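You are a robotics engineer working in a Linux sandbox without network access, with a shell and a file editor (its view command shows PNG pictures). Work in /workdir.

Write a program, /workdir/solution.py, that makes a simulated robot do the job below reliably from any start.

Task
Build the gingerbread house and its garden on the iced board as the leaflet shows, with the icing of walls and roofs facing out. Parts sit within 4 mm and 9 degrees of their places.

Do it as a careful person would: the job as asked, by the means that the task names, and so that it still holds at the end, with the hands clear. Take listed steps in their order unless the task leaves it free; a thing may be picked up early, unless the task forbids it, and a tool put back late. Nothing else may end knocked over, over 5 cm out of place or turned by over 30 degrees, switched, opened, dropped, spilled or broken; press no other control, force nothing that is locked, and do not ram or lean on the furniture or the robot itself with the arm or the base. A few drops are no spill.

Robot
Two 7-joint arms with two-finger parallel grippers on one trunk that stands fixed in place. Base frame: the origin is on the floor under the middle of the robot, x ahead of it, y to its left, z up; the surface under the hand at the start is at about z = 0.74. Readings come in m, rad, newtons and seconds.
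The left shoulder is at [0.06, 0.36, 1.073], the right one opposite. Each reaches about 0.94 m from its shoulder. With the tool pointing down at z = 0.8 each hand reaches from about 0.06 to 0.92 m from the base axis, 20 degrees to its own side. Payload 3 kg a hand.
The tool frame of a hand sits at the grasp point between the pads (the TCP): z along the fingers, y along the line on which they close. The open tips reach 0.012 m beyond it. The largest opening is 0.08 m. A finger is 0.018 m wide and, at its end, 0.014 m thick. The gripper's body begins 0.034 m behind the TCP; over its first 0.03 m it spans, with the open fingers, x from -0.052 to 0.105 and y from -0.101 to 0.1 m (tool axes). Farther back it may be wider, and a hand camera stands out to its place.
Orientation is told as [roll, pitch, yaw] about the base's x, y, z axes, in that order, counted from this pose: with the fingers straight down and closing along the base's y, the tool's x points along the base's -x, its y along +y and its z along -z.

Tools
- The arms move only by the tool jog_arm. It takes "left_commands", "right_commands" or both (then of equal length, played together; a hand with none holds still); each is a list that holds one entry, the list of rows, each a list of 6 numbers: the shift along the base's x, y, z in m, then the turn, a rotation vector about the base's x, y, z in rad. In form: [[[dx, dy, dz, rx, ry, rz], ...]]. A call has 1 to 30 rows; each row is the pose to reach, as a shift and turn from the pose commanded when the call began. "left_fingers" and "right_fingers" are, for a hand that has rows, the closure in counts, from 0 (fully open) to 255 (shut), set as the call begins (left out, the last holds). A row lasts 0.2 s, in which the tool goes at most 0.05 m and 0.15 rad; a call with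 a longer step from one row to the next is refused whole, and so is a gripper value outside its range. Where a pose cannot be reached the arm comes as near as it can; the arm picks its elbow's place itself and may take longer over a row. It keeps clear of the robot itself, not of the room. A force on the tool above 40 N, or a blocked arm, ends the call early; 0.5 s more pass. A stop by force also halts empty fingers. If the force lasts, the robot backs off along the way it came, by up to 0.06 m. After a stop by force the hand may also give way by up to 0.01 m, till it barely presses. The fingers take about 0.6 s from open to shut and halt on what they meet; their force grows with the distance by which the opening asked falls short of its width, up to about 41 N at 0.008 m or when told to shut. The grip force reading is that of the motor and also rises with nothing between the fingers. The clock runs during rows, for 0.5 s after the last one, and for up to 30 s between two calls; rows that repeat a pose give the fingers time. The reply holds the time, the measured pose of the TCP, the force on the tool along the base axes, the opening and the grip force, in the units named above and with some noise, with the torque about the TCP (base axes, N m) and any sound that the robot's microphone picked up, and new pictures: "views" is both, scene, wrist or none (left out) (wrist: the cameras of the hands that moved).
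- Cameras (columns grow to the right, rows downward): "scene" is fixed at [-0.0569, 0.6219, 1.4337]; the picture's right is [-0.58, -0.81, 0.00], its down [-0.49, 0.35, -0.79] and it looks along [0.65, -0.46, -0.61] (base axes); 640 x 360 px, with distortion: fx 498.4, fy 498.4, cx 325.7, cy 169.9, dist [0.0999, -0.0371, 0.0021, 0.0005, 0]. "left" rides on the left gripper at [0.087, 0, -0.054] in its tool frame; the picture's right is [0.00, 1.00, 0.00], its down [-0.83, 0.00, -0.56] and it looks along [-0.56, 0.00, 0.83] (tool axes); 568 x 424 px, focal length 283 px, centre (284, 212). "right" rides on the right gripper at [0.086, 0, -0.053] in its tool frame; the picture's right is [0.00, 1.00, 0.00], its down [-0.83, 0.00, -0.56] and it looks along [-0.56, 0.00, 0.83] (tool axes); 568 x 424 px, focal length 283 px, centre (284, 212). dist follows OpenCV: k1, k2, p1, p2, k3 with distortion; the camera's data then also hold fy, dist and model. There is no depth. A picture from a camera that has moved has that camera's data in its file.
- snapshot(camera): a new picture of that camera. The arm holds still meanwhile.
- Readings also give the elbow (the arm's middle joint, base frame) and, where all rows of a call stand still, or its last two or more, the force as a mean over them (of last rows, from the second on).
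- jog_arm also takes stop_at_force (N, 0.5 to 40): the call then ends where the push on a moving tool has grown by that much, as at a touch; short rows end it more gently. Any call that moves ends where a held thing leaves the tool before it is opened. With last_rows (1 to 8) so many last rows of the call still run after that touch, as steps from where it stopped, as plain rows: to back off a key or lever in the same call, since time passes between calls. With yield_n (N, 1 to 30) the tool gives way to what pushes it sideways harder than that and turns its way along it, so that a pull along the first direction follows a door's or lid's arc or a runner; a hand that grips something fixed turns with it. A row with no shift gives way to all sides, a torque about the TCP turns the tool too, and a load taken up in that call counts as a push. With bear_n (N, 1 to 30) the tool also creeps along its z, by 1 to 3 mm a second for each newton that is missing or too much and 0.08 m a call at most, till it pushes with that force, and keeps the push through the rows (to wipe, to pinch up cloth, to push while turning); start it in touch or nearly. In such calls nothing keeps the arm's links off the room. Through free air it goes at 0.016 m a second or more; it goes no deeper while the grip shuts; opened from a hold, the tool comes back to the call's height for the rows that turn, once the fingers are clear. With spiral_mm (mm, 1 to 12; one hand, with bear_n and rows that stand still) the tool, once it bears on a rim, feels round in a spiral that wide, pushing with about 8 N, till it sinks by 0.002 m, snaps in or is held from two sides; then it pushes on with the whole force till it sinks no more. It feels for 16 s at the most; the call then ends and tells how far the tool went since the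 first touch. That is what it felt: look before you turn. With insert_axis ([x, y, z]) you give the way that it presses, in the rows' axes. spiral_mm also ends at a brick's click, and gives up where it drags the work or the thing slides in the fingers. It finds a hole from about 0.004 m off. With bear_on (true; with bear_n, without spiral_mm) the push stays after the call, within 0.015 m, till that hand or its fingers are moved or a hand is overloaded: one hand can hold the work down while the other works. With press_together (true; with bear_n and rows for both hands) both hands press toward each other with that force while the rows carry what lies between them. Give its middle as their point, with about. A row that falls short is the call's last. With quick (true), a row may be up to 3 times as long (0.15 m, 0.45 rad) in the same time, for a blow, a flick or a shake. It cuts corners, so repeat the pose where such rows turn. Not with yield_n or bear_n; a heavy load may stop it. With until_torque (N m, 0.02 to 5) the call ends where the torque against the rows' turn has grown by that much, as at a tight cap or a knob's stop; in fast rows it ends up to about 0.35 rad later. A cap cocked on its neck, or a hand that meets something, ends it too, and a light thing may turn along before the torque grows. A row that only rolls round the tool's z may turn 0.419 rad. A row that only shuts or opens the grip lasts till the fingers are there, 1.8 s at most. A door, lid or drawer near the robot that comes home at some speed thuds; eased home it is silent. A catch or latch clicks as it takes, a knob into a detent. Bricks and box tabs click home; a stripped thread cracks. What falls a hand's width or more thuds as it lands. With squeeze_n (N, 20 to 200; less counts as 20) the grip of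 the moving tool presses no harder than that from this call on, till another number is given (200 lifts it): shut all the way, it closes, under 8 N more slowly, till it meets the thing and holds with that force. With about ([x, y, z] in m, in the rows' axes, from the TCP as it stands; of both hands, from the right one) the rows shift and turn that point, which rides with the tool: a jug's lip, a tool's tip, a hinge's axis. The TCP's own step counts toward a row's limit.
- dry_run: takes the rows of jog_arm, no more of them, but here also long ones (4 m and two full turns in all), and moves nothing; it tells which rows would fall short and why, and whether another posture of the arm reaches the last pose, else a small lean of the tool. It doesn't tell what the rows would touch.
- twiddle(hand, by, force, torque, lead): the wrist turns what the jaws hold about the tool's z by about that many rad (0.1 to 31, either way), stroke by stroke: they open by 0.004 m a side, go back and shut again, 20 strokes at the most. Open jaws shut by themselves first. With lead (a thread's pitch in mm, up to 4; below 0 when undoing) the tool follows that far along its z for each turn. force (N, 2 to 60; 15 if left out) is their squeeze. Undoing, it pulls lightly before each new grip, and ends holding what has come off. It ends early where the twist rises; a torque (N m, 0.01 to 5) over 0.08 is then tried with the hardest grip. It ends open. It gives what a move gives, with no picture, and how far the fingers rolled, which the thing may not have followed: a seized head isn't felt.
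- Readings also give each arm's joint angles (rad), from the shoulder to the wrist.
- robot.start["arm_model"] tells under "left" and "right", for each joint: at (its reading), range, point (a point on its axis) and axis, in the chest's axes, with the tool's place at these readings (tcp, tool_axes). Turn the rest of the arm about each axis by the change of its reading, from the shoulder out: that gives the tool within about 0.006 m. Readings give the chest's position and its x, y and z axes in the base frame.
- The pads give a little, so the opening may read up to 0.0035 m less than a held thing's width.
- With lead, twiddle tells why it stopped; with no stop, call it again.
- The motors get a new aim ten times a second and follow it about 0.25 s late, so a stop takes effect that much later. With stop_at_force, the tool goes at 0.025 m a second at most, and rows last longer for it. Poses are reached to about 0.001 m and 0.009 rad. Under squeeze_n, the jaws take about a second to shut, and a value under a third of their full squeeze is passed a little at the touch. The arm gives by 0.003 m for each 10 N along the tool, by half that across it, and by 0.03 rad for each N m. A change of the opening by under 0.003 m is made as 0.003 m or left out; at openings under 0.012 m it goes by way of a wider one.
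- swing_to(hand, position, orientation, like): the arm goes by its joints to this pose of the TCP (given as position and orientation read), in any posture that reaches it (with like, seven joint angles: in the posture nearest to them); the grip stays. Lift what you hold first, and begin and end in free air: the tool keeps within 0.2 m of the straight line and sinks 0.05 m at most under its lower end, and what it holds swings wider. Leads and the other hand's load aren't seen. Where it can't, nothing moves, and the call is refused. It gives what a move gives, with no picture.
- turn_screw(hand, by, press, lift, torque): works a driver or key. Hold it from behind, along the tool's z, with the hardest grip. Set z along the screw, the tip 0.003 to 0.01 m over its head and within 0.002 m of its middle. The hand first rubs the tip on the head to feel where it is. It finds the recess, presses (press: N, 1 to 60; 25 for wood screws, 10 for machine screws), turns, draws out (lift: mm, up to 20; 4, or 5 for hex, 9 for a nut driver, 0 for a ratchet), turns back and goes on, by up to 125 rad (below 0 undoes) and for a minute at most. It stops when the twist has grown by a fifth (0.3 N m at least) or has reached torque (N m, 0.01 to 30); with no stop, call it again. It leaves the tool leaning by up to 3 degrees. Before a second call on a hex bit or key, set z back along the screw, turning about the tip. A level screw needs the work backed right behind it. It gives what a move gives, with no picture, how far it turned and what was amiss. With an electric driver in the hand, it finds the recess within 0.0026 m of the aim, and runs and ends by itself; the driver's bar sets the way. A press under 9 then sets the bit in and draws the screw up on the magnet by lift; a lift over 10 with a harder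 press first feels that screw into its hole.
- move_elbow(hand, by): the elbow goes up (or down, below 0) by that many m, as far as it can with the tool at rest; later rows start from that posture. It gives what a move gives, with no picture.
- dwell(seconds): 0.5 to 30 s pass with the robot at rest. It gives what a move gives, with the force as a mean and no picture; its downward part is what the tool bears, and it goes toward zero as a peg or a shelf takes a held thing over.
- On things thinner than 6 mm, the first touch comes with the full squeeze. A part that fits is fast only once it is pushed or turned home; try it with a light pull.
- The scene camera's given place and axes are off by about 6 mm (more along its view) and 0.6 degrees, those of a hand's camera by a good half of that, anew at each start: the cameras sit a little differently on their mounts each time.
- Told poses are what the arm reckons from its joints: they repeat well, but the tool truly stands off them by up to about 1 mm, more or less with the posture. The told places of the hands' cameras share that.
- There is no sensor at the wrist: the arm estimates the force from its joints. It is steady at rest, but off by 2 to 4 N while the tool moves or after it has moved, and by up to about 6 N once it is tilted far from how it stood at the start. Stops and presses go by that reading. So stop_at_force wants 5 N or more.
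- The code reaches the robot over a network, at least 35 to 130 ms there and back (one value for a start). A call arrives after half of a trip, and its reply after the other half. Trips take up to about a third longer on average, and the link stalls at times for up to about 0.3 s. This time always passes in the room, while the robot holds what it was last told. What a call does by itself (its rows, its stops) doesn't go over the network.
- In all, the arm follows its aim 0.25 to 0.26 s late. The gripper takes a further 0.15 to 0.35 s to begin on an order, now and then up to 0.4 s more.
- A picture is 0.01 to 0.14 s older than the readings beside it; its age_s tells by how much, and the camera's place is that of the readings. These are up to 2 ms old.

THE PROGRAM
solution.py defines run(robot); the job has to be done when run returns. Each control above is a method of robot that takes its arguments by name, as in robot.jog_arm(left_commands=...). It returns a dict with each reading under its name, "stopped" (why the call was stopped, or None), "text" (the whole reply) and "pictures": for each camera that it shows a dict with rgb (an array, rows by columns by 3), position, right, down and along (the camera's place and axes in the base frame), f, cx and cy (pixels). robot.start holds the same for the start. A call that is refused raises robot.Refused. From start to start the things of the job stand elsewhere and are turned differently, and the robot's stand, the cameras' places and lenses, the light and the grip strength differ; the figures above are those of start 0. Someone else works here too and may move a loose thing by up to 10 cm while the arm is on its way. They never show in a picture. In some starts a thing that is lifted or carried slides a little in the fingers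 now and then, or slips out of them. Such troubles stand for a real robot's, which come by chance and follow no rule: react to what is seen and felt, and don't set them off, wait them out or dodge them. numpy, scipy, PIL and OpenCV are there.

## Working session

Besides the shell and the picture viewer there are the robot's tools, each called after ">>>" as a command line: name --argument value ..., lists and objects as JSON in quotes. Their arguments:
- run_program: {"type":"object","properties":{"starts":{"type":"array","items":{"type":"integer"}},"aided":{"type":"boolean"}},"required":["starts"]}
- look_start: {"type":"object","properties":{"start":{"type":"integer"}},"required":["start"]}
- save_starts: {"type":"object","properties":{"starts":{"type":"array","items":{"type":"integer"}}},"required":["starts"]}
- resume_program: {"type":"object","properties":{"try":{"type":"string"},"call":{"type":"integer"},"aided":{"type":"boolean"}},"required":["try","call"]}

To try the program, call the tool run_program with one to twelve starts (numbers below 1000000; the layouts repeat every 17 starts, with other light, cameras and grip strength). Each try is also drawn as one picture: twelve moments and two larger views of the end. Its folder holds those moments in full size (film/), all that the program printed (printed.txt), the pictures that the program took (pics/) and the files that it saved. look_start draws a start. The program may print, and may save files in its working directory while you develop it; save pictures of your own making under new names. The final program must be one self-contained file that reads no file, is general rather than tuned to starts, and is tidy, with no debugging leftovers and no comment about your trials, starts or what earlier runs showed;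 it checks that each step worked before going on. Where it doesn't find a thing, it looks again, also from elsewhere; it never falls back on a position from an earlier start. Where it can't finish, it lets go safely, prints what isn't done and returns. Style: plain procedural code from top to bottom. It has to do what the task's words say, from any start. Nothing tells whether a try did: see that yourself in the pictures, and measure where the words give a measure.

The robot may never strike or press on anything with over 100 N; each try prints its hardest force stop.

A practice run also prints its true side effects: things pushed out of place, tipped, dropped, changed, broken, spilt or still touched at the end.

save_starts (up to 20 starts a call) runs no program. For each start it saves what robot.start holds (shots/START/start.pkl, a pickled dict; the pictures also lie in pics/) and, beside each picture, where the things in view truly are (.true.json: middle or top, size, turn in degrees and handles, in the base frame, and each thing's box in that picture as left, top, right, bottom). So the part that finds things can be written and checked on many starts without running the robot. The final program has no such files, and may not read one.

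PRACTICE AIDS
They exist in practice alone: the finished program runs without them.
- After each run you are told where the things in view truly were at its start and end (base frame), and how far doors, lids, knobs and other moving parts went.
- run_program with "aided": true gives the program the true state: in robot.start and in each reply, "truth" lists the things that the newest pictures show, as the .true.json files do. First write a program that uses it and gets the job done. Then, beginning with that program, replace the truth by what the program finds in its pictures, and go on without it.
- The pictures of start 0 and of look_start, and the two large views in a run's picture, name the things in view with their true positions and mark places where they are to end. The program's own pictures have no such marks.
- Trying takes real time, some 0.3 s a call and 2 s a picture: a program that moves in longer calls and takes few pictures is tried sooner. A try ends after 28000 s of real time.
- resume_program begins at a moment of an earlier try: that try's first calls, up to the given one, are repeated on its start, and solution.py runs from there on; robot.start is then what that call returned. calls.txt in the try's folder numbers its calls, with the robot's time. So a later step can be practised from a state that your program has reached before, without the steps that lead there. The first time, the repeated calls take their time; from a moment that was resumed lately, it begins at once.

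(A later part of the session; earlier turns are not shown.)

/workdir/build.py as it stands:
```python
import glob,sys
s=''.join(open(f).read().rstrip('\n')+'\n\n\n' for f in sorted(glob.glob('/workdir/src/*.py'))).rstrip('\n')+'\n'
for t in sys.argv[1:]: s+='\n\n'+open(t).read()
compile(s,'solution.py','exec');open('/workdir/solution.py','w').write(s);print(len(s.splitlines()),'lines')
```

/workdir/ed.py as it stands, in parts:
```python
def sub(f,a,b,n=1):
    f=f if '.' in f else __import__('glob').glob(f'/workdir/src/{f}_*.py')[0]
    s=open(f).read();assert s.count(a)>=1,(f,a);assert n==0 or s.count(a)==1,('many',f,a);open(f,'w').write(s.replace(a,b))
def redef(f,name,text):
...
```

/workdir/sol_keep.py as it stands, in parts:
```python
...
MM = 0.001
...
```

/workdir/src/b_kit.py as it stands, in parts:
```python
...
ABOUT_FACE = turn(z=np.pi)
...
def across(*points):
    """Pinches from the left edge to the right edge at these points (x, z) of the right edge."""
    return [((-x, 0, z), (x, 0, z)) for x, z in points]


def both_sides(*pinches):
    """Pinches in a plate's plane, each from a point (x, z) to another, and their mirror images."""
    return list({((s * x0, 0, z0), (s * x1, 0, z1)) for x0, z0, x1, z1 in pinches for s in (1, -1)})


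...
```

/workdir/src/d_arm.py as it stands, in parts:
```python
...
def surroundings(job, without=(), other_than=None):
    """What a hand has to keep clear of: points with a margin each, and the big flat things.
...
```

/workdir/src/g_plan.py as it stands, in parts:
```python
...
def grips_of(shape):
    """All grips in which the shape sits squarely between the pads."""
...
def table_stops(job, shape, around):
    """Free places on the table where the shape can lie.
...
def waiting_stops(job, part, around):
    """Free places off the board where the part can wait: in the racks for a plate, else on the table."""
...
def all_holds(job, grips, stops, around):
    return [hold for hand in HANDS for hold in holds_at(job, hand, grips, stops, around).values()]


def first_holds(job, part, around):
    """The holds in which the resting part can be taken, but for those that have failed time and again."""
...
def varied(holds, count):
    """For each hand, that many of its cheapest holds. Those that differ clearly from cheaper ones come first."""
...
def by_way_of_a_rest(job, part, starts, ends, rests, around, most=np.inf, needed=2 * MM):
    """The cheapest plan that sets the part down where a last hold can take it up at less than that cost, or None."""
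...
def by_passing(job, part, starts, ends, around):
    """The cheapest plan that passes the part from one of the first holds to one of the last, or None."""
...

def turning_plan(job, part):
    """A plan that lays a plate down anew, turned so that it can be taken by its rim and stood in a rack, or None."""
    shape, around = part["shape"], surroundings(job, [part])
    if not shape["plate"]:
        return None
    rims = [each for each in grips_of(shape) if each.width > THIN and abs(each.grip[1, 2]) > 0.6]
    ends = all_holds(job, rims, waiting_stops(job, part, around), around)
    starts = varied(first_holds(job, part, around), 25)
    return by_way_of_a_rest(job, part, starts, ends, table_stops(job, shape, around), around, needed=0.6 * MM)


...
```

```bash
cd /workdir && cat src/b_kit.py && cat src/z_main.py && cat kd.py && cat ks.py
```

```text
# ---------------------------------------------------------------------------------------------------
# The kit. A plate's frame lies in the middle of its lower edge: x along it, z up, the icing toward -y.
# The board's frame lies in the middle of its iced top: x toward the house, y toward the tall fir.
# ---------------------------------------------------------------------------------------------------

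BOARD_HEIGHT = 22 * MM
SLOT_DEPTH = 8 * MM
HOUSE_X = 40
ABOUT_FACE = turn(z=np.pi)
ICING_UP = turn(x=-90 * DEG)
DOOR_SLOT = shift(-27.1 * MM, 5 * MM) @ turn(z=35 * DEG)


def board_shape():
    def ring(points):
        return [(x, -y) for x, y in points]

    rounded = [(sx * (98 + 12 * np.cos(a)), sy * (133 + 12 * np.sin(a)))
               for sx, sy in ((1, 1), (-1, 1), (-1, -1), (1, -1))
               for a in np.linspace(0, np.pi / 2, 5)[::sx * sy]]
    door = carry(DOOR_SLOT, np.array([(x, y, 0) for x, y in rectangle(-13.5, 13.5, -4, 4)]) * MM)[:, :2] / MM
    holes = [ring(door)]
    for s in (1, -1):
        holes += [ring(rectangle(HOUSE_X - 59, HOUSE_X + 59, s * 29, s * 37)),
                  ring(rectangle(HOUSE_X - 4, HOUSE_X + 4, s * 92, s * 124)),
                  ring(rectangle(-94, -86, s * 55, s * 131)),
                  polygon(10.6, 8, -58, s * 30), polygon(10.6, 8, -92, s * 30)]
    return make_shape([prism([rounded] + holes, -8, 0, "white", LYING), block(-116, 116, -151, 151, -22, -8)], 2 * MM)


def across(*points):
    """Pinches from the left edge to the right edge at these points (x, z) of the right edge."""
    return [((-x, 0, z), (x, 0, z)) for x, z in points]


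def both_sides(*pinches):
    """Pinches in a plate's plane, each from a point (x, z) to another, and their mirror images."""
    return list({((s * x0, 0, z0), (s * x1, 0, z1)) for x0, z0, x1, z1 in pinches for s in (1, -1)})


def plate(half, pinches, colour="brown", holes=(), twins=(), **traits):
    """A plate. Pinches are pairs of points on its rim for the fingers, and twins are poses that serve as well."""
    return make_shape([prism([mirrored(half)] + list(holes), -3, 3, colour)], colour=colour, plate=True,
                      pinches=sorted(pinches), twins=[np.eye(4), *twins], rests=[ICING_UP, ICING_UP @ ABOUT_FACE], **traits)


def arch(radius, z):
    return [(radius * np.sin(a), z + radius * np.cos(a)) for a in np.linspace(0, np.pi / 2, 5)]


def notch(x, z, depth):
    """An 8 mm notch at x in an edge at height z, with its bevelled mouth, walked toward +x."""
    mouth = z + 1.5 * np.sign(depth)
    return [(x - 5.5, z), (x - 4, mouth), (x - 4, z + depth), (x + 4, z + depth), (x + 4, mouth), (x + 5.5, z)]


def gable(foot, holes=(), pinches=()):
    upper = [(47, 0), (47, 41.5), (63.5, 57.8), (59.2, 62.1), (57.2, 61.8), (50.2, 57.3), (4.5, 103), (4, 101),
             (4, 93), (0, 93)]
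    return plate(foot + notch(33, 0, 33.5) + upper, both_sides((45.5, -1.5, 59.2, 62.1), *pinches), holes=holes)


def fir_tip(tiers, top, cut):
    return plate([(0, cut)] + notch(0, 0, cut)[3:] + [(15, 0)] + tiers + [top, (0, top[1])],
                 across(*tiers[1::2]), "green", twins=[ABOUT_FACE], pointed=True)


def fir_foot(tiers, prong, cut):
    raised = [(x, z + 8) for x, z in tiers]
    return plate([(0, 0), (15, 0)] + raised + [prong] + notch(0, prong[1], cut - prong[1])[:2:-1] + [(0, cut)],
                 across((15, 8), *raised[1::2]), "green", twins=[ABOUT_FACE], pointed=True)


def gumdrop(colour):
    ring = [polygon(8.6, 20)]
    return make_shape([prism(ring, 0, 18, colour, LYING), prism(ring, 18, 24.4, colour, LYING, 0.63)],
                      colour=colour, plate=False, pinches=across((8.6, 8), (8.6, 14), (8.6, 18)),
                      twins=[turn(z=angle * DEG) for angle in range(0, 360, 18)], rests=[np.eye(4)])


def roof():
    knob = [((10.5 * np.cos(a), -11, 31 + 10.5 * np.sin(a)), (-10.5 * np.cos(a), -11, 31 - 10.5 * np.sin(a)))
            for a in np.arange(0, 180, 30) * DEG]
    return make_shape([block(-62.5, 62.5, -3, 3, 0, 62, "brown"), prism([polygon(10.5, 20, 0, 31)], -17, -3, "white")],
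                      colour="brown", plate=False, pinches=knob + both_sides((0, 0, 0, 62), (25, 0, 25, 62)),
                      twins=[np.eye(4), shift(z=62 * MM) @ turn(y=np.pi)], rests=[ICING_UP])


def chimney():
    """The chimney is soft: a full squeeze would dent it. No pinch brings the cap's rim onto a pad's rear edge."""
    body = prism([mirrored([(0, 9)] + notch(0, 0, 9)[3:] + [(13, 0), (13, 36), (0, 36)])], -11, 11, "brown")
    pinches = across((13, 10), (13, 19), (13.7, 36.5))
    pinches += [((0, -y, z), (0, y, z)) for y, z in ((11, 19), (11.7, 36.5))] + [((0, 0, 0), (0, 0, 39.7))]
    return make_shape([body, block(-13.7, 13.7, -11.7, 11.7, 36, 39.7, "white")], colour="brown", plate=False,
                      pinches=pinches, twins=[np.eye(4), ABOUT_FACE], rests=[np.eye(4)], soft=True)


def rack_shape(x0, x1):
    rails = [block(x0, x1, -10, -4, 0, 12, "brown"), block(x0, x1, 4, 10, 0, 12, "brown")]
    return make_shape(rails + [block(x0, x1, -4, 4, 0, 4, "brown")], 2 * MM)


TALL_TIERS = [(15, 14.5), (29, 14.5), (16, 38.5), (24, 38.5), (13, 62.5), (18.5, 62.5)]
SHORT_TIERS = [(15, 10.5), (25, 10.5), (14, 28), (20.7, 28), (11.5, 44.5), (16, 44.5)]
BOARD = board_shape()
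LEAFLET = make_shape([block(-210, 210, 0, 3, 0, 297, "any")], 3 * MM)
LEAFLET_LEAN = turn(z=-90 * DEG) @ turn(x=-30 * DEG)
LEAFLET_BOUND = shift(0.13, 0, -BOARD_HEIGHT) @ LEAFLET_LEAN    # the leaflet stands no nearer to the board than this
UNSEEN_HEIGHT = 0.11                                            # nothing else on the table is taller than this
SHAPES = {
    "side wall": plate([(0, 0), (58, 0), (58, 74)] + notch(43, 74, -33.5)[::-1] + [(0, 74)],
                       both_sides((0, 0, 0, 74), (14, 0, 14, 74), (28, 0, 28, 74), (52, 0, 52, 74)),
                       holes=[rectangle(8, 26, 32, 52.5), rectangle(-26, -8, 32, 52.5)]),
    "door gable": gable(arch(13, 30) + [(13, 0)], pinches=[(13, 18, 47, 18), (13, 8, 47, 8)]),
    "window gable": gable([(0, 0)], [polygon(10.3, 12, 0, 60)]),
    "door": plate([(0, 0), (12.5, 0)] + arch(12.5, 37.2)[::-1],
                  across((12.5, 10), (12.5, 20), (12.5, 32)) + both_sides((0, 0, 0, 49.7)), "red", twins=[ABOUT_FACE]),
    "roof": roof(),
    "ridge": plate([(0, 0)] + notch(43, 0, 8) + [(60, 0), (60, 38), (14.5, 38), (12.5, 33), (0, 33)],
                   both_sides((0, 0, 0, 33), (25, 0, 25, 38), (52, 0, 52, 38)), twins=[ABOUT_FACE]),
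    "chimney": chimney(),
    "tall fir foot": fir_foot(TALL_TIERS, (8.5, 87), 43.5),
    "short fir foot": fir_foot(SHORT_TIERS, (8.5, 65), 33),
    "tall fir tip": fir_tip(TALL_TIERS, (2, 92), 37),
    "short fir tip": fir_tip(SHORT_TIERS, (2, 66), 26),
    "red gumdrop": gumdrop("red"),
    "yellow gumdrop": gumdrop("yellow"),
    "fence": plate([(0, 0), (37, 0), (37, 33), (30, 40), (23, 33), (23, 24), (17, 24), (17, 33), (10, 40), (3, 33),
                    (3, 24), (0, 24)], both_sides((10, 0, 10, 40), (30, 0, 30, 40)) + across((37, 12), (37, 24)),
                   twins=[ABOUT_FACE]),
}


def step(name, kind, place, heading, rise, rests_on=(), lean=0, covers=()):
    """A step of the leaflet: a part's place on the board, and from how high it has to come straight down."""
    pose = shift(*np.array(place) * MM) @ turn(z=heading * DEG) @ turn(x=lean * DEG)
    return dict(name=name, kind=kind, pose=pose, rise=rise * MM, rests_on=rests_on, needs={*rests_on, *covers})


WALLS, GABLES = ("left wall", "right wall"), ("front gable", "rear gable")
STEPS = [
    step("left wall", "side wall", (HOUSE_X, 33, -8), 180, 8),
    step("right wall", "side wall", (HOUSE_X, -33, -8), 0, 8),
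    step("rear gable", "window gable", (HOUSE_X + 43, 0, 0), 90, 66, WALLS),
    step("front gable", "door gable", (HOUSE_X - 43, 0, 0), -90, 66, WALLS),
    step("door", "door", (-27.1, 5, -8), 35, 8),
    step("left roof", "roof", (HOUSE_X, 52, 59.3), 180, 8, GABLES, -45),
    step("right roof", "roof", (HOUSE_X, -52, 59.3), 0, 8, GABLES, -45),
    step("ridge", "ridge", (HOUSE_X, 0, 84.2), 0, 22, GABLES),
    step("chimney", "chimney", (HOUSE_X, 0, 108.3), 90, 15, ("ridge",), covers=("left roof", "right roof")),
    step("tall fir foot", "tall fir foot", (HOUSE_X, 108, -8), -90, 8),
    step("short fir foot", "short fir foot", (HOUSE_X, -108, -8), -90, 8),
    step("tall fir tip", "tall fir tip", (HOUSE_X, 108, 0), 0, 79, ("tall fir foot",)),
    step("short fir tip", "short fir tip", (HOUSE_X, -108, 0), 0, 57, ("short fir foot",)),
    step("left red gumdrop", "red gumdrop", (-58, 30, -8), 0, 8),
    step("right red gumdrop", "red gumdrop", (-58, -30, -8), 0, 8),
    step("left yellow gumdrop", "yellow gumdrop", (-92, 30, -8), 0, 8),
    step("right yellow gumdrop", "yellow gumdrop", (-92, -30, -8), 0, 8),
    step("left fence", "fence", (-90, 93, -8), -90, 8),
    step("right fence", "fence", (-90, -93, -8), -90, 8),
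]
# ---------------------------------------------------------------------------------------------------
# The job
# ---------------------------------------------------------------------------------------------------

LEGS = 16                         # how many moves are spent on one step at the most


class Stuck(Trouble):
    """No move toward a step was found."""


def new_job(robot):
    """All that the program knows, at the start."""
    def each_hand(make):
        return {hand: make(hand) for hand in HANDS}

    start = robot.start
    job = SimpleNamespace(robot=robot, reading=start, random=np.random.default_rng(1), table=0.74,
                          board=None, leaflet=None, fixtures=[], overview=[], doubts=[], watching=None,
                          parts=[dict(kind=step["kind"], shape=SHAPES[step["kind"]], pose=None) for step in STEPS],
                          held=dict.fromkeys(HANDS), in_hand={}, width={}, sag={},
                          setbacks=each_hand(lambda hand: []), arms=each_hand(lambda hand: read_arm(start, hand)),
                          mount=dict.fromkeys(HANDS, np.eye(4)), offset=dict.fromkeys(HANDS, np.zeros(3)),
                          bias=dict.fromkeys(HANDS, np.zeros(3)), balance=dict.fromkeys(HANDS, (1, 1, 1)))
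    job.aim = each_hand(lambda hand: tool_pose(job, hand))
    job.lens = each_hand(lambda hand: inverse(job.aim[hand]) @ make_view(start["pictures"][hand])["told"])
    return job


def goal_on_supports(job, step):
    """The step's goal, shifted toward where the parts that it rests on truly stand."""
    goal = job.board["pose"] @ step["pose"]
    mouth = goal[:3, 3] + step["rise"] * UP / 2
    offsets = [np.zeros(3)]
    for support in [each for each in STEPS if each["name"] in step["rests_on"]]:
        part = part_in_place(job, support)
        meant = nearest_twin(part["shape"], part["pose"], job.board["pose"] @ support["pose"])
        offsets += [carry(part["pose"] @ inverse(meant), mouth) - mouth] * 2
    return shifted(goal, np.mean(offsets, 0) * (1, 1, 0))


def done_steps(job):
    """The parts that are in place on all that they need, by the names of their steps."""
    done = {}
    for step in STEPS:
        part = part_in_place(job, step)
        if part and step["needs"] <= set(done):
            done[step["name"]] = part
    return done


def ready_steps(job):
    """The steps that are not done, but could be."""
    done = set(done_steps(job))
    return [step for step in STEPS if step["name"] not in done and step["needs"] <= done]


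def is_stray(job, part):
    """Whether a spare part lies on the board, but not next to a place that is ready for it."""
    return floor_height(job, middle_of(part)) > job.table and not any(
        misfit(part["shape"], part["pose"], job.board["pose"] @ step["pose"])[0] < 8 * MM
        for step in ready_steps(job) if step["kind"] == part["kind"])


def spare_parts(job):
    return [part for part in resting_parts(job) if not among(part, done_steps(job).values())]


def next_move(job, step):
    """The part to move for this step, and its stops. What lies astray on the board is cleared off first."""
    goal, spare = goal_on_supports(job, step), spare_parts(job)
    held = [part for part in job.held.values() if part]
    strays = sorted((part for part in spare if is_stray(job, part)), key=lambda part: -middle_of(part)[2])
    fitting = sorted((part for part in spare if part["kind"] == step["kind"]),
                     key=lambda part: np.linalg.norm(middle_of(part) - goal[:3, 3]))
    if not held + strays + fitting:
        raise Stuck(f"no {step['kind']} was found")
    part = (held + strays + fitting)[0]
    if part["kind"] == step["kind"] and all(stray is part for stray in strays):
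        return part, goal_stops(part["shape"], goal, step["rise"])
    return part, waiting_stops(job, part, surroundings(job, [part]))


def look_after(job, part, lost):
    """Looks over the place where the part was last, once the hands are empty."""
    place = np.r_[middle_of(part)[:2], floor_height(job, middle_of(part)) + 0.02]
    if lost:
        part["pose"] = None
    find_parts(job, [place])


def make_room(job, part, stops):
    """Where no way leads to the stops: sets a neighbour aside, or brings the part out to a better place."""
    other, plan = clearing_plan(job, part, stops, spare_parts(job))
    if plan:
        return carry_out(job, other, plan)
    if all_holds(job, grips_of(part["shape"]), stops, surroundings(job, [part])):
        plan = find_plan(job, part, other_stops(job, part)) or turning_plan(job, part)
        if plan:
            return carry_out(job, part, plan)
        part["cornered"] = part.get("cornered", 0) + 1
        ways = [(rough_plan, carry_out), (pushing_plan, push)]
        for planner, mover in ways if part["cornered"] % 3 else ways[::-1]:
            plan = planner(job, part)
            if plan:
                return mover(job, part, plan) and look_after(job, part, True)
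    look_after(job, part, False)
    raise Stuck(f"no way was found to move the {part['kind']}")


def carry_out(job, part, plan):
    """Moves the part by the plan, and gives whether that went well. If something may have moved, it looks again."""
    try:
        move_part(job, part, plan)
    except Trouble as trouble:
        print(trouble)
        holders = [hand for hand in HANDS if job.held[hand]]
        if not (isinstance(trouble, Blocked) or holders and sees_load(job, holders[0])):
            empty_hands(job)
            look_after(job, part, bool(holders) or isinstance(trouble, Dropped))
        return False
    return True


def work_on(job, step):
    """One move toward the step."""
    holding = any(job.held.values())
    if missing_parts(job) and not holding:
        find_parts(job, [job.board["pose"][:3, 3]])
    part, stops = next_move(job, step)
    plan = find_plan(job, part, stops) or holding and find_plan(job, part, other_stops(job, part))
    if plan:
        carry_out(job, part, plan)
    elif holding:
        empty_hands(job)
        look_after(job, part, True)
    else:
        make_room(job, part, stops)


def empty_hands(job):
    for hand in HANDS:
        if job.held[hand]:
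            set_down(job, hand)


def clear_hands(job):
    for hand in HANDS + HANDS[:1]:
        park(job, hand)


def build(job):
    """Works through the leaflet's steps in their order, and goes back to any that has come undone."""
    legs = dict.fromkeys([step["name"] for step in STEPS], 0)
    looked_over = False
    while True:
        steps = [step for step in ready_steps(job) if legs[step["name"]] < LEGS]
        try:
            if job.doubts:
                find_parts(job, [job.doubts.pop(0)])
            elif steps:
                legs[steps[0]["name"]] += 1
                looked_over = False
                work_on(job, steps[0])
            elif looked_over:
                return
            else:
                looked_over = True
                looks = (-80, 35), (-25, 35), (10, 70)
                glance_over(job, look_around(job, job.board["pose"][:3, 3] + 0.03 * UP, looks, 0.26), 0.4)
        except Trouble as trouble:
            print(trouble)
            if isinstance(trouble, Stuck):
                legs[steps[0]["name"]] += 4


def run(robot):
    job = new_job(robot)
    for stages in ((survey, build), (empty_hands,), (clear_hands,)):
        try:
            for stage in stages:
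                stage(job)
        except Trouble as trouble:
            print(trouble)
    undone = [step["name"] for step in STEPS if not (job.board and step["name"] in done_steps(job))]
    print("Not done: " + ", ".join(undone) if undone else "The house and its garden are built.")
# kinematic replay from dumps: python kd.py run:call ...
import sys
__name__='x';exec(open('/workdir/ks.py').read())
for a in sys.argv[1:]:
    run,n=a.split(':');job,vs,d=load(run,f'{int(n):04d}_plan');job.robot=Fake(job);PART[0]=job.parts[d['part']];job.setbacks={h:[] for h in HANDS}
    st=[s for s in ready_steps(job) if s['kind']==PART[0]['kind']][0];EV.clear();t=time.time()
    for leg in range(8):
        if st['name'] in done_steps(job): break
        try: work_on(job,st)
        except Stuck as e: EV.append('STUCK');break
        except Trouble as e: EV.append('!'+str(e)[:40])
    _p(a,'OK  ' if st['name'] in done_steps(job) else 'FAIL',st['name'],*EV,f'{time.time()-t:.0f}s',flush=True)
# kinematic drop test: python ks.py first last [kinds]
exec(open('/workdir/dev.py').read())
import sys,os,traceback
V=int(os.environ.get('V',0))
BASES=['014_start0','014_start9','014_start14','014_start22','014_start36','018_start104','019_start122','019_start126','019_start124','019_start134']+os.environ.get('B','').split()
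class Fake:
    Refused=KeyError
    def __init__(s,job): s.job=job;s.cmd=dict(job.aim);s.w=dict.fromkeys(HANDS,0);s.r=dict(job.reading,stopped=None);s.t=0
    def setp(s,h,T,J):
        s.r[h+'_position']=T[:3,3]-s.job.bias[h];s.r[h+'_orientation']=Rotation.from_matrix(T[:3,:3]@FINGERS_DOWN).as_euler('xyz');s.r[h+'_joint angles']=J
    def jog_arm(s,**k):
        h='left' if 'left_commands' in k else 'right';c=s.cmd[h];J=np.array(s.r[h+'_joint angles']);rows=np.array(k[h+'_commands'][0]);s.t+=.2*len(rows)+.7
        for r in rows[np.unique(np.linspace(len(rows)-1,0,max(1,int(np.linalg.norm(rows[-1]*(30,30,30,4,4,4))))).astype(int))]:
            T=frame((turn(*r[3:])@c)[:3,:3],c[:3,3]+r[:3]);J2,cost=solve_joints(s.job.arms[h],T[None],J[None],'ranges')
            if not np.isfinite(cost[0]): break
            J=J2[0];s.cmd[h]=T;s.setp(h,T,J)
        if h+'_fingers' in k: s.r[h+'_opening']=max(.08*(1-k[h+'_fingers']/255),s.w[h]);s.r[h+'_grasp_force']=5
        return dict(s.r)
    def dry_run(s,**k): return dict(text='')
    def swing_to(s,hand,like,**k): s.r[hand+'_joint angles']=like;return dict(s.r)
def take_view(job,hand): job.robot.t+=1;return {}
def in_scene(job,v,w=()): return v
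def on_board(job,v): return dict(sag=np.zeros(3))
def tracked_fit(job,shape,pose,*a): return SimpleNamespace(pose=pose,sureness=1,evidence=100,colour=1)
def glance_over(*a): pass
def is_hidden(*a): return False
def look_after(job,part,lost):
    if lost:
        T=part['pose'];rests=RESTS[1:3] if part['shape']['plate'] or part['kind']=='roof' else RESTS
        part['pose']=settled(job,part['shape'],settle(job,part,middle_of(part)[:2],job.random,T[:3,:3]))
def find_parts(job,p): pass
EV=[]
def wrap(name,before=None,after=None):
    f=globals()[name]
    def g(*a,**k):
        if before: before(*a,**k)
        r=f(*a,**k)
        if after: after(r,*a,**k)
        return r
    globals()[name]=g
wrap('close_on',lambda job,part,hold,tool:job.robot.w.__setitem__(hold.hand,hold.width))
wrap('let_go',lambda job,hand,*a:job.robot.w.__setitem__(hand,0))
def _m(job,part,P):
    EV.append(('' if part is PART[0] else part['kind']+':')+P.first.hand[0]+f'{P.first.width*1e3:.0f}'+('>put' if P.last and floor_height(job,P.last.stop.pose[:3,3])>job.table else '>rest' if P.last else '>rough' if hasattr(P.first,'rough') else '>meet')+(f"(g{min(h.gap for h in(P.first,P.last) if hasattr(h,'gap'))*1e3:.0f})" if hasattr(P.first,'gap') else ''))
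    if V: print(desc(P.first) if hasattr(P.first,'stop') else '',P.last and desc(P.last))
wrap('move_part',_m)
wrap('push',lambda *a:EV.append('push'));wrap('set_down',lambda *a:EV.append('setdown'))
_p=print
def print(*a,**k): EV.append('!'+str(a[0])[:40]) if a and isinstance(a[0],Trouble) else _p(*a,**k)
PART=[None]
def settle(job,part,xy,rng,R0=None):
    sh=part['shape'];P=np.vstack([carry(t['pose'],t['shape']['skin']) for t in standing_things(job) if t is not part]);H=np.full((400,400),job.table,np.float32)
    ij=np.rint((P[:,:2]-xy)/.002+200).astype(int);ok=((ij>=0)&(ij<400)).all(1);np.maximum.at(H,tuple(ij[ok].T),P[ok,2]);H=cv2.dilate(H,np.ones((2,2),np.uint8))
    S=sh['skin'][::3]-sh['middle'];R=(turn(z=rng.uniform(0,6.28))@RESTS[rng.choice([1,2] if sh['plate'] or part['kind']=='roof' else 6)])[:3,:3];R=R if R0 is None else R0;xy0=xy;xy=xy.copy()
    def z(R,xy):
        p=S@R.T;ij=np.clip(np.rint((p[:,:2]+xy-xy0)/.002+200).astype(int),0,399);return (H[tuple(ij.T)]-p[:,2]).max()
    b=z(R,xy)
    for sc in np.geomspace(.3,.005,500):
        R2=turn(*rng.normal(0,sc,2),0)[:3,:3]@R;xy2=xy+rng.normal(0,sc*.004,2);c=z(R2,xy2)
        if c<b-2e-5: R,b,xy=R2,c,xy2
    return frame(R,np.r_[xy,b])@shift(*-sh['middle'])
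def setup(seed,kinds=None):
    rng=np.random.default_rng(seed);base=BASES[rng.integers(len(BASES))]
    job,_,d=load(base,os.path.basename(sorted(glob.glob(f'runs/{base}/d*_plan.pkl'))[0])[1:-4]);job.setbacks={h:[] for h in HANDS}
    n=rng.choice([i for i,s in enumerate(STEPS) if not kinds or any(k in s['kind'] for k in kinds)])
    for i,st in enumerate(STEPS):
        goal=job.board['pose']@st['pose']
        part=min([p for p in job.parts if p['kind']==st['kind'] and 'done' not in p],key=lambda p:np.linalg.norm((p['pose']-goal)[:3,3]-(0,np.sign(st['pose'][1,3]),0)))
        if i==n: break
        part['pose']=goal;part['done']=1
    if not os.environ.get('NODROP'):
        xy=part['pose'][:2,3]+rng.uniform(0,1)*(goal-part['pose'])[:2,3]+rng.normal(0,.03,2);part['pose']=settled(job,part['shape'],settle(job,part,xy,rng))
    job.robot=Fake(job);PART[0]=part
    return job,part,st,base
if __name__=='__main__':
  seeds=range(int(sys.argv[1]),int(sys.argv[2])) if sys.argv[1].isdigit() else map(int,sys.argv[2].split(','))
  for seed in seeds:
    job,part,st,base=setup(seed,sys.argv[3].split(',') if len(sys.argv)>3 else None);EV.clear();t=time.time();m=carry(inverse(job.board['pose']),middle_of(part))*1e3
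    tilt=np.degrees(np.arccos(min(1,np.abs(part['pose'][2,:3]).max())))
    for leg in range(8):
        if st['name'] in done_steps(job): break
        try: work_on(job,st)
        except Stuck as e: EV.append('STUCK');break
        except Trouble as e: EV.append('!'+str(e)[:40])
        except Exception: _p(traceback.format_exc());break
    _p(seed,base[9:],'OK  ' if st['name'] in done_steps(job) else 'FAIL',st['name'],m.round().astype(int),f't{tilt:.0f}',*EV,f'{time.time()-t:.0f}s',flush=True)
```

```bash
cd /workdir && cat ed.py && cat > e15.py <<'EOF'
from ed import *
redef('g','turning_plan','''def turning_plan(job, part):
    """A plan that lays a plate down anew, turned so that it can be passed to a hand that stands it in a rack, or None."""
    shape, around = part["shape"], surroundings(job, [part])
    if not shape["plate"]:
        return None
    grips, rests = grips_of(shape), table_stops(job, shape, around)
    takers = varied(all_holds(job, grips, waiting_stops(job, part, around), around), 40)
    givers = [hold for hold in all_holds(job, grips, rests, around) if by_passing(job, part, [hold], takers, around)]
    return by_way_of_a_rest(job, part, varied(first_holds(job, part, around), 25), givers, rests, around, needed=0.6 * MM)
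''')
sub('b','''across((12.5, 10), (12.5, 20), (12.5, 32)) + both_sides((0, 0, 0, 49.7)), "red", twins=[ABOUT_FACE]),''','''across(*[(12.5, z) for z in (5, 10, 20, 32, 36.5)]) + both_sides((0, 0, 0, 49.7)), "red",
                  twins=[ABOUT_FACE]),''')
EOF
python e15.py && python build.py && export OMP_NUM_THREADS=1 OPENBLAS_NUM_THREADS=1 && (timeout 560 python kd.py 023_start127:291 023_start127:339 023_start127:378 > o1.txt 2>&1 & timeout 560 python kd.py 023_start120:234 023_start120:277 023_start120:240 > o2.txt 2>&1; wait; cat o1.txt o2.txt)
```

```text
def sub(f,a,b,n=1):
    f=f if '.' in f else __import__('glob').glob(f'/workdir/src/{f}_*.py')[0]
    s=open(f).read();assert s.count(a)>=1,(f,a);assert n==0 or s.count(a)==1,('many',f,a);open(f,'w').write(s.replace(a,b))
def redef(f,name,text):
    import re
    f=f if '.' in f else __import__('glob').glob(f'/workdir/src/{f}_*.py')[0]
    s=open(f).read();m=re.search(r'^def '+name+r'\(.*?(?=^\S|\Z)',s,re.S|re.M) 
    i=s.index('def '+name+'(') if s.startswith('def '+name+'(') else s.index('\ndef '+name+'(')+1
    m=re.search(r'\n\n\n(?=\S)|\Z',s[i:]);j=i+m.start()
    rest=s[j:] if text.strip() else s[j:].lstrip('\n')
    open(f,'w').write((s[:i]+text.strip('\n')+rest).rstrip('\n')+'\n')
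2822 lines
023_start127:291 OK   door l25>put(g1) l6>put(g5) !the left hand falls short on its way l6>put(g5) 15s
023_start127:339 OK   door chimney:l23>rest(g8) l25>put(g1) l6>put(g5) !the left hand falls short on its way l6>put(g5) 34s
023_start127:378 OK   door chimney:l27>rest(g8) l25>put(g1) l6>put(g5) !the left hand falls short on its way l6>put(g5) 86s
023_start120:234 OK   door l50>rest(g1) l25>meet(g1) r25>put l6>put(g5) 542s
```

```bash
cd /workdir && cat o1.txt o2.txt && grep -n "def turning_plan" -A 11 src/g_plan.py && grep -n '"door": plate' -A 3 src/b_kit.py && ps aux | grep -E "kd.py|ks.py" | head
```

```text
023_start127:291 OK   door l25>put(g1) l6>put(g5) !the left hand falls short on its way l6>put(g5) 15s
023_start127:339 OK   door chimney:l23>rest(g8) l25>put(g1) l6>put(g5) !the left hand falls short on its way l6>put(g5) 34s
023_start127:378 OK   door chimney:l27>rest(g8) l25>put(g1) l6>put(g5) !the left hand falls short on its way l6>put(g5) 86s
023_start120:234 OK   door l50>rest(g1) l25>meet(g1) r25>put l6>put(g5) 542s
392:def turning_plan(job, part):
393-    """A plan that lays a plate down anew, turned so that it can be passed to a hand that stands it in a rack, or None."""
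394-    shape, around = part["shape"], surroundings(job, [part])
395-    if not shape["plate"]:
396-        return None
397-    grips, rests = grips_of(shape), table_stops(job, shape, around)
398-    takers = varied(all_holds(job, grips, waiting_stops(job, part, around), around), 40)
399-    givers = [hold for hold in all_holds(job, grips, rests, around) if by_passing(job, part, [hold], takers, around)]
400-    return by_way_of_a_rest(job, part, varied(first_holds(job, part, around), 25), givers, rests, around, needed=0.6 * MM)
401-
402-
403-def clearing_plan(job, part, stops, spare):
116:    "door": plate([(0, 0), (12.5, 0)] + arch(12.5, 37.2)[::-1],
117-                  across(*[(12.5, z) for z in (5, 10, 20, 32, 36.5)]) + both_sides((0, 0, 0, 49.7)), "red",
118-                  twins=[ABOUT_FACE]),
119-    "roof": roof(),
agent     8578  0.0  0.0   4324  2652 ?        S    10:11   0:00 grep -E kd.py|ks.py
```

```bash
cd /workdir && cat src/j_work.py
```

```text
# ---------------------------------------------------------------------------------------------------
# Taking, passing and placing a part
# ---------------------------------------------------------------------------------------------------

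ABOVE_MOUTH = 3 * MM              # where a part stops for a last look before it goes in
ABOVE_SEAT = 0.6 * MM             # where it is let go: a part that is pressed down springs over
PRESSED = 1 * MM                  # but a fir that hangs by its points would be dragged along by the opening fingers
THIN = 7 * MM                     # a grip narrower than this is on a plate's faces
GIVE = 0.8 * MM                   # how much thinner a part looks in a light grip, unless it is held by its faces
STIFFNESS = 26 / MM               # and the newtons by which it is squeezed thinner still
FEEL = np.array([(0, 0), (0, 1), (0, -1), (1, 0), (-1, 0), (0, 0), (1, 1), (-1, -1), (1, -1), (-1, 1),
                 (0, 2), (0, -2), (2, 0), (-2, 0)]) * 0.9 * MM


def viewpoints_on(job, hold, shape, keep_off):
    """The free hand's viewpoints on the hold's stop, from another side than the camera of the hand that works there."""
    hand, stop = OTHER[hold.hand], hold.stop
    tool = stop.pose @ hold.grip
    target = carry(stop.pose, shape["middle"]) + stop.up * stop.rise / 2
    cameras = cameras_around(target, np.array([0.19, 0.24, 0.3, 0.38]))
    own = unit(target - (tool @ job.lens[hold.hand])[:3, 3])
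    cost = 1.5 * (cameras.along @ own) ** 2 + 1.5 * np.abs(np.log(cameras.distance / 0.19)) + 0.1 * np.abs(cameras.roll)
    cost += np.abs(cameras.dip - 35 * DEG) + shape["plate"] * (1 - np.abs(cameras.along @ stop.pose[:3, 1]))
    wrist = link_balls(job.arms[hold.hand], hold.joints[None])[0, -1]
    cost += 4 * np.maximum(SIDE[hand] * (wrist[1] - cameras.poses[:, 1, 3]), 0)
    points = carry(shifted(stop.pose, stop.up * (stop.rise + ABOVE_MOUTH)), shape["skin"][::7])
    points = np.vstack([points, points - stop.up * stop.rise])
    blockers = [(thing["shape"]["faces"], thing["pose"]) for thing in parts_near(job, target, 0.2)]
    blockers.append(([face for box in hand_boxes(hold.width) for face in box_faces(box)], shifted(tool, stop.up * stop.rise)))
    own_room = gather(job.table, room_taken(job, hold, shape))
    return viewpoints(job, hand, cameras, cost, points, blockers, [own_room, *keep_off])


def places_to_show(job, part, hold):
    """The hold itself and then, for a plate held by its faces, the same grip at some heights over its stop."""
    yield hold
    for height in (0.05, 0.09, 0.13) if hold.width < THIN else ():
        above = make_stop(shifted(hold.stop.pose, height * UP), 0, RELEASE)
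        yield from holds_at(job, hold.hand, [hold], [above], surroundings(job, [part]), 2 * MM).values()


def watch(job, part, hold, before=()):
    """Aims the free hand's camera at the hold's stop, or over it if the part would be hidden there.

    While other holds come before that one, the hand rather waits than takes a poor viewpoint."""
    hand, shape, poor = OTHER[hold.hand], part["shape"], []
    keep_off = [gather(job.table, room_taken(job, each, shape)) for each in (hold, *before)]
    for shown in places_to_show(job, part, hold):
        choices = viewpoints_on(job, shown, shape, keep_off)
        poor = poor or choices
        if aim_camera(job, hand, [each for each in choices if each.hidden < (0.6 if hold.width < THIN else 0.85)]):
            break
    else:
        shown = not before and aim_camera(job, hand, poor) and hold
    job.watching = shown and SimpleNamespace(hand=hand, aim=job.aim[hand], pose=hold.stop.pose,
                                             shown=None if shown is hold else shown.stop.pose)
    if not (job.watching or park(job, hand)):
        raise Blocked(f"the {hand} hand cannot make way")


def is_watching(job, hold):
    now = job.watching
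    return (now and now.hand == OTHER[hold.hand] and gap_between(now.pose, hold.stop.pose)[0] < 0.01
            and gap_between(now.aim, job.aim[now.hand])[0] < 0.01)


def is_hidden(part, view):
    return pixel_index(view, carry(part["pose"], part["shape"]["skin"]))[1].mean() < 0.3


def swung_poses(job, shape, pose, tool, views):
    """By its colour, the poses to which a held part has most likely swung between the pads."""
    moves = np.tile(np.eye(4), (4000, 1, 1))
    moves[:, :3, :3] = Rotation.from_euler("y", job.random.uniform(-np.pi, np.pi, (len(moves), 1))).as_matrix()
    moves[:, [0, 2], 3] = job.random.normal(0, 7 * MM, (len(moves), 2))
    poses = tool @ moves @ inverse(tool) @ pose
    return distinct(shape, poses, colour_score(shape, poses, views, 80, 0.7)[0], 5, 5 * MM)


def fit_held(job, hand, views, felt=False):
    """Fits the part that the hand holds. It may have slid and turned between the pads.

    The hand's own camera sees a plate edge on. That view alone can't tell how far it has slid.
    Where the part was felt to go into its seat, it takes a sure fit to say otherwise."""
    part, shape = job.held[hand], job.held[hand]["shape"]
    if job.width[hand] > THIN:
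        squeezed = GIVE + min(grip_force(job, hand), SQUEEZE) / STIFFNESS
        shape = squashed(shape, inverse(job.in_hand[hand]), 1 - squeezed / job.width[hand])
    tool = shifted(tool_pose(job, hand), job.sag[hand])
    play = 1 if job.width[hand] < THIN else 3
    spread = np.array([4 * MM, play * 0.3 * MM, 4 * MM, play * 0.005, 0.07, play * 0.005])
    pose, views = tool @ job.in_hand[hand], [in_scene(job, view, [part]) for view in views]
    blind = job.width[hand] < THIN and is_hidden(part, views[1])
    fit = tracked_fit(job, shape, pose, views, spread, tool, 0 if blind else 20)
    if fit.sureness < LIKELY and not blind:
        swung = max((tracked_fit(job, shape, start, views, spread, tool, 4)
                     for start in swung_poses(job, shape, pose, tool, views)), key=lambda each: each.sureness * each.merit)
        fit = swung if swung.sureness > SURE and swung.merit > fit.merit else fit
    if felt and fit.sureness < SURE and fit.colour > 0.5:
        return
    if is_doubtful(fit):
        raise Trouble(f"the {part['kind']} is not seen well in the {hand} hand")
    part["pose"], job.in_hand[hand] = fit.pose, inverse(tool) @ fit.pose


def both_views(job, hand):
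    return [on_board(job, take_view(job, each)) for each in (hand, OTHER[hand])]


def measure_held(job, hand, felt=False):
    """Sees with both cameras where the held part is against the board."""
    views = both_views(job, hand)
    job.sag[hand] = views[0]["sag"]
    fit_held(job, hand, views, felt)


def measure_at(job, part, hold):
    """Measures the held part over the hold's stop. If it is hidden there, it is first held up to the watching hand."""
    hand, hover = hold.hand, shifted(hold.stop.pose, hold.stop.lift)
    if not is_watching(job, hold):
        watch(job, part, hold)
    shown = job.watching.shown if job.watching else None
    if shown is not None and try_travel(job, hand, shown @ inverse(job.in_hand[hand])):
        measure_held(job, hand)
        travel(job, hand, hover @ inverse(job.in_hand[hand]))
    measure_held(job, hand)


def sees_load(job, hand):
    """Looks at the held part, wherever the hand is. Gives whether it was seen."""
    part = job.held[hand]
    try:
        measure_at(job, part, SimpleNamespace(hand=hand, grip=inverse(job.in_hand[hand]), width=job.width[hand], cost=0,
                                              joints=joint_angles(job, hand), stop=make_stop(part["pose"], 0, RELEASE)))
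    except Trouble as trouble:
        print(trouble)
        return False
    return True


def squeeze(job, hand, shape, width, least):
    """Closes the fingers on a part of about that width. Gives the opening at which they hold it, or 0.

    Only a plate's faces bear the whole squeeze. Elsewhere the fingers go just far enough to press lightly."""
    if width < THIN:
        return set_opening(job, hand, 0)
    under, enough = (2 * MM, 2) if "soft" in shape else (3.5 * MM, 4)
    for opening in np.arange(width - under, least - under, -3.2 * MM):
        set_opening(job, hand, opening)
        if grip_force(job, hand) > enough:
            return job.reading[hand + "_opening"]
    return 0


def close_on(job, part, hold, tool):
    """Comes in along the fingers, with care, and shuts them on the part."""
    hand = hold.hand
    stopped = follow(job, hand, [tool @ shift(z=-35 * MM), tool @ shift(z=-15 * MM)], 5 * MM, stop_at_force=TOUCH)
    stopped = stopped or follow(job, hand, [tool], 2 * MM, stop_at_force=TOUCH)
    if stopped and gap_between(job.aim[hand], tool)[0] < 4 * MM:
        stopped = follow(job, hand, [job.aim[hand] @ shift(z=-0.7 * MM)], 2 * MM)
    if not stopped:
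        low, high = hold.width + np.array((-20, 20) if hasattr(hold, "rough") else (-7.5, 2.5)) * MM
        low = max(low, 2.5 * MM)
        if low < squeeze(job, hand, part["shape"], hold.width, low) < high:
            short = (inverse(tool_pose(job, hand)) @ tool)[:3, 3] * (1, 0, 1)
            job.held[hand], job.width[hand], job.sag[hand] = part, hold.width, np.zeros(3)
            job.in_hand[hand] = shifted(inverse(hold.grip), short)
            return
        stopped = f"the fingers shut to {job.reading[hand + '_opening'] / MM:.0f} mm"
        set_opening(job, hand, hold.width + SPARE)
    follow(job, hand, [tool @ shift(z=-STAND_OFF)], 10 * MM)
    raise Trouble(f"the {hand} hand did not get hold of the {part['kind']}: {stopped}")


def approach(job, hold, pose):
    """Takes the hand to where it waits before it grips the part at this pose, with the fingers just wide enough."""
    spare = hold.stop.spare if hasattr(hold, "stop") else SPARE
    travel(job, hold.hand, pose @ hold.grip @ shift(z=-STAND_OFF), min(hold.width + spare, FULL_OPENING))


def seen_change(job, part, hand):
    """How the resting part truly lies against its known pose, as the hand sees it from close by.

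    If the view speaks against that pose, it is trouble. But not for a second time, when a look all round has found
    the part there again."""
    shape, views = part["shape"], [in_scene(job, take_view(job, hand), [part])]
    spread = np.array([2 * MM, 2 * MM, 0.5 * MM, 0.015, 0.015, 0.03])
    fit = tracked_fit(job, shape, part["pose"], views, spread, shift(*middle_of(part)), 6)
    if is_doubtful(fit) or misfit(shape, fit.pose, part["pose"])[0] > 5 * MM:
        if np.linalg.norm(part.get("doubted", 0) - middle_of(part)) < 2 * MM:
            return np.eye(4)
        part["doubted"] = middle_of(part)
        raise Trouble(f"the {part['kind']} is not seen where it was")
    change = fit.pose @ inverse(part["pose"])
    return shift(*carry(change, middle_of(part)) - middle_of(part)) if is_round(shape) else change


def feel_along(job, hand, poses, step, force=TOUCH):
    """Moves a hand with its load till it touches something. The free hand makes way if the arms come too close."""
    other, stopped = OTHER[hand], follow(job, hand, poses, step, stop_at_force=force)
    if stopped == OUT_OF_REACH and "other arm" in job.reading["text"]:
        job.setbacks[other] += [job.aim[other]] * 2
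        if park(job, other):
            stopped = follow(job, hand, poses[-1:], step, stop_at_force=force)
    return stopped


def take(job, part, hold):
    """Looks at the resting part, grips it and lifts it."""
    hand, stop = hold.hand, hold.stop
    change = seen_change(job, part, hand)
    part["pose"] = change @ part["pose"]
    close_on(job, part, hold, change @ stop.pose @ hold.grip)
    stopped = feel_along(job, hand, [shifted(job.aim[hand], stop.lift)], 5 * MM, 2 * TOUCH)
    if stopped:
        let_go(job, hand, RELEASE)
        raise Trouble(f"the {part['kind']} is stuck: {stopped}")


def let_go(job, hand, spare):
    """Opens the fingers a little, and draws them back."""
    job.held[hand] = None
    set_opening(job, hand, job.width[hand] + spare)
    follow(job, hand, [job.aim[hand] @ shift(z=-STAND_OFF)], 8 * MM)


def set_down(job, hand):
    """Lowers the held part onto a free spot of the table, however it hangs in the fingers, and lets go."""
    if not job.held[OTHER[hand]]:
        park(job, OTHER[hand])
    any(try_travel(job, hand, shifted(tool, HOVER * UP)) for tool in laying_poses(job, hand))
    part, tips = job.held[hand], carry(job.aim[hand], box_corners(hand_boxes(job.width[hand] + SPARE)))
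    height = min(lowest_corner(part["shape"], part["pose"][None])[0], tips[:, 2].min() - 1 * MM) - job.table
    follow(job, hand, [shifted(job.aim[hand], (1 * MM - height) * UP)], 2 * MM, stop_at_force=TOUCH)
    let_go(job, hand, SPARE)


def hand_over(job, part, giver, taker, meeting):
    """Passes the part from the giving hand to the taker's hold."""
    park(job, taker.hand)
    travel(job, giver, meeting @ inverse(job.in_hand[giver]))
    approach(job, taker, meeting)
    job.sag[giver] = np.zeros(3)
    fit_held(job, giver, [take_view(job, hand) for hand in (giver, taker.hand)])
    if not hands_fit_together(SimpleNamespace(grip=inverse(job.in_hand[giver]), width=job.width[giver]), taker):
        raise Trouble(f"the {part['kind']} has slid in the {giver} hand")
    close_on(job, part, taker, part["pose"] @ taker.grip)
    let_go(job, giver, SPARE)
    park(job, giver)


def bring_to(job, hand, pose):
    """The tool's pose that brings the held part to this pose. The hand first turns, if that is worth it."""
    part = job.held[hand]
    pose = nearest_twin(part["shape"], part["pose"], pose)
    if gap_between(pose, part["pose"])[1] * part["shape"]["radius"] > 0.4 * MM:
        turned = frame(pose[:3, :3], part["pose"][:3, 3] + 1 * MM * UP) @ inverse(job.in_hand[hand])
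        follow(job, hand, [turned], 5 * MM)
    return frame(job.aim[hand][:3, :3], tool_pose(job, hand)[:3, 3] + pose[:3, 3] - part["pose"][:3, 3])


def put(job, part, hold):
    """Carries the part to the hold's stop, sets it in by sight and touch, and lets go."""
    hand, stop, shape = hold.hand, hold.stop, part["shape"]
    travel(job, hand, shifted(stop.pose, stop.lift) @ inverse(job.in_hand[hand]))
    measure_at(job, part, hold)
    around, drop = surroundings(job, [part]), stop.up * (stop.rise + ABOVE_MOUTH)
    short = -PRESSED if "pointed" in shape and hold.width > THIN else ABOVE_SEAT
    for count, feel in enumerate(FEEL @ turn(z=-heading_of(stop.pose))[:2, :3]):
        if count % 5 == 2 or job.watching and not is_watching(job, hold):
            measure_at(job, part, hold)
        if stop_clearance(around, stop.pose @ inverse(job.in_hand[hand]), hold.width, stop) < -1 * MM:
            raise Trouble(f"the {part['kind']} has slid too far in the {hand} hand")
        mouth = shifted(stop.pose, drop + feel)
        for _ in range(3):
            feel_along(job, hand, [bring_to(job, hand, mouth)], 4 * MM)
            measure_held(job, hand)
            if corner_gap(shape, part["pose"], mouth) < 2 * MM:
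                break
        above = bring_to(job, hand, mouth)
        if feel_along(job, hand, [above, shifted(above, short * stop.up - drop)], 2 * MM):
            follow(job, hand, [shifted(job.aim[hand], short * UP)], 2 * MM)
        measure_held(job, hand, corner_gap(shape, part["pose"], stop.pose) < 2.5 * MM)
        if is_home(part, stop):
            roomy = stop_clearance(around, job.aim[hand], hold.width, make_stop(stop.pose, 0, SPARE)) > 2.5 * MM
            let_go(job, hand, SPARE if roomy else RELEASE)
            part["pose"] = stop.rest if is_round(shape) else part["pose"]
            return
        feel_along(job, hand, [shifted(above, 2 * MM * stop.up)], 5 * MM, 2 * TOUCH)
    job.doubts.append(stop.pose[:3, 3])
    raise Trouble(f"the {part['kind']} does not go in")


def corner_gap(shape, pose, goal):
    """The farthest that any corner of the part is from where it should be."""
    corners = [carry(each, shape["corners"]) for each in (pose, nearest_twin(shape, pose, goal))]
    return np.linalg.norm(corners[0] - corners[1], axis=1).max()


def is_home(part, stop):
    """Whether the held part may be let go at the stop. A gumdrop drops in by itself once its foot is in the hole."""
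    shape, pose = part["shape"], part["pose"]
    return corner_gap(shape, pose, stop.pose) < 3.5 * MM or is_round(shape) and corner_gap(shape, pose, stop.rest) < 6.5 * MM


def check_placed(job, part, hand):
    """Sees how the part that was just let go has come to rest, and whether its neighbours have stayed."""
    views = both_views(job, hand)
    if part["shape"]["plate"] and is_hidden(part, in_scene(job, views[1], [part])):
        views = look_around(job, middle_of(part), ((-60, 40), (0, 50))) or views
    fit = tracked_fit(job, part["shape"], part["pose"], [in_scene(job, view, [part]) for view in views],
                      np.repeat([2 * MM, 0.04], 3), shift(*middle_of(part)), 8)
    if is_doubtful(fit):
        raise Trouble(f"the {part['kind']} has not stayed where it was let go")
    part["pose"] = settled(job, part["shape"], fit.pose)
    glance_over(job, views)


def move_part(job, part, plan):
    """Makes one leg of the part's way. Holds and viewpoints that led to trouble are noted as setbacks."""
    hand = plan.first.hand
    try:
        if not job.held[hand]:
            for each in HANDS:
                if is_twisted(job, each):
                    park(job, each)
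            approach(job, plan.first, plan.first.stop.pose)
            if plan.last:
                watch(job, part, plan.last, [plan.first])
            elif not park(job, OTHER[hand]):
                raise Blocked(f"the {OTHER[hand]} hand cannot make way")
            take(job, part, plan.first)
        if plan.last:
            put(job, part, plan.last)
            check_placed(job, part, hand)
        elif hasattr(plan.first, "rough"):
            set_down(job, hand)
        else:
            hand_over(job, part, hand, plan.taker, plan.meeting)
    except Trouble:
        job.setbacks[hand] += [hold.stop.pose @ hold.grip for hold in (plan.first, plan.last) if hasattr(hold, "stop")]
        job.setbacks[OTHER[hand]].append(job.aim[OTHER[hand]])
        job.watching = None
        raise


def push(job, part, plan):
    """Slides the part along the table with a finger."""
    hand = plan.hand
    park(job, OTHER[hand])
    travel(job, hand, plan.start @ shift(z=-STAND_OFF), plan.opening)
    follow(job, hand, [plan.start, shifted(plan.start, plan.stroke)], 3 * MM, stop_at_force=TOUCH)
    follow(job, hand, [shifted(job.aim[hand], -0.1 * plan.stroke) @ shift(z=-STAND_OFF)], 8 * MM)
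    part["pose"] = shifted(part["pose"], plan.stroke)
    return True
```

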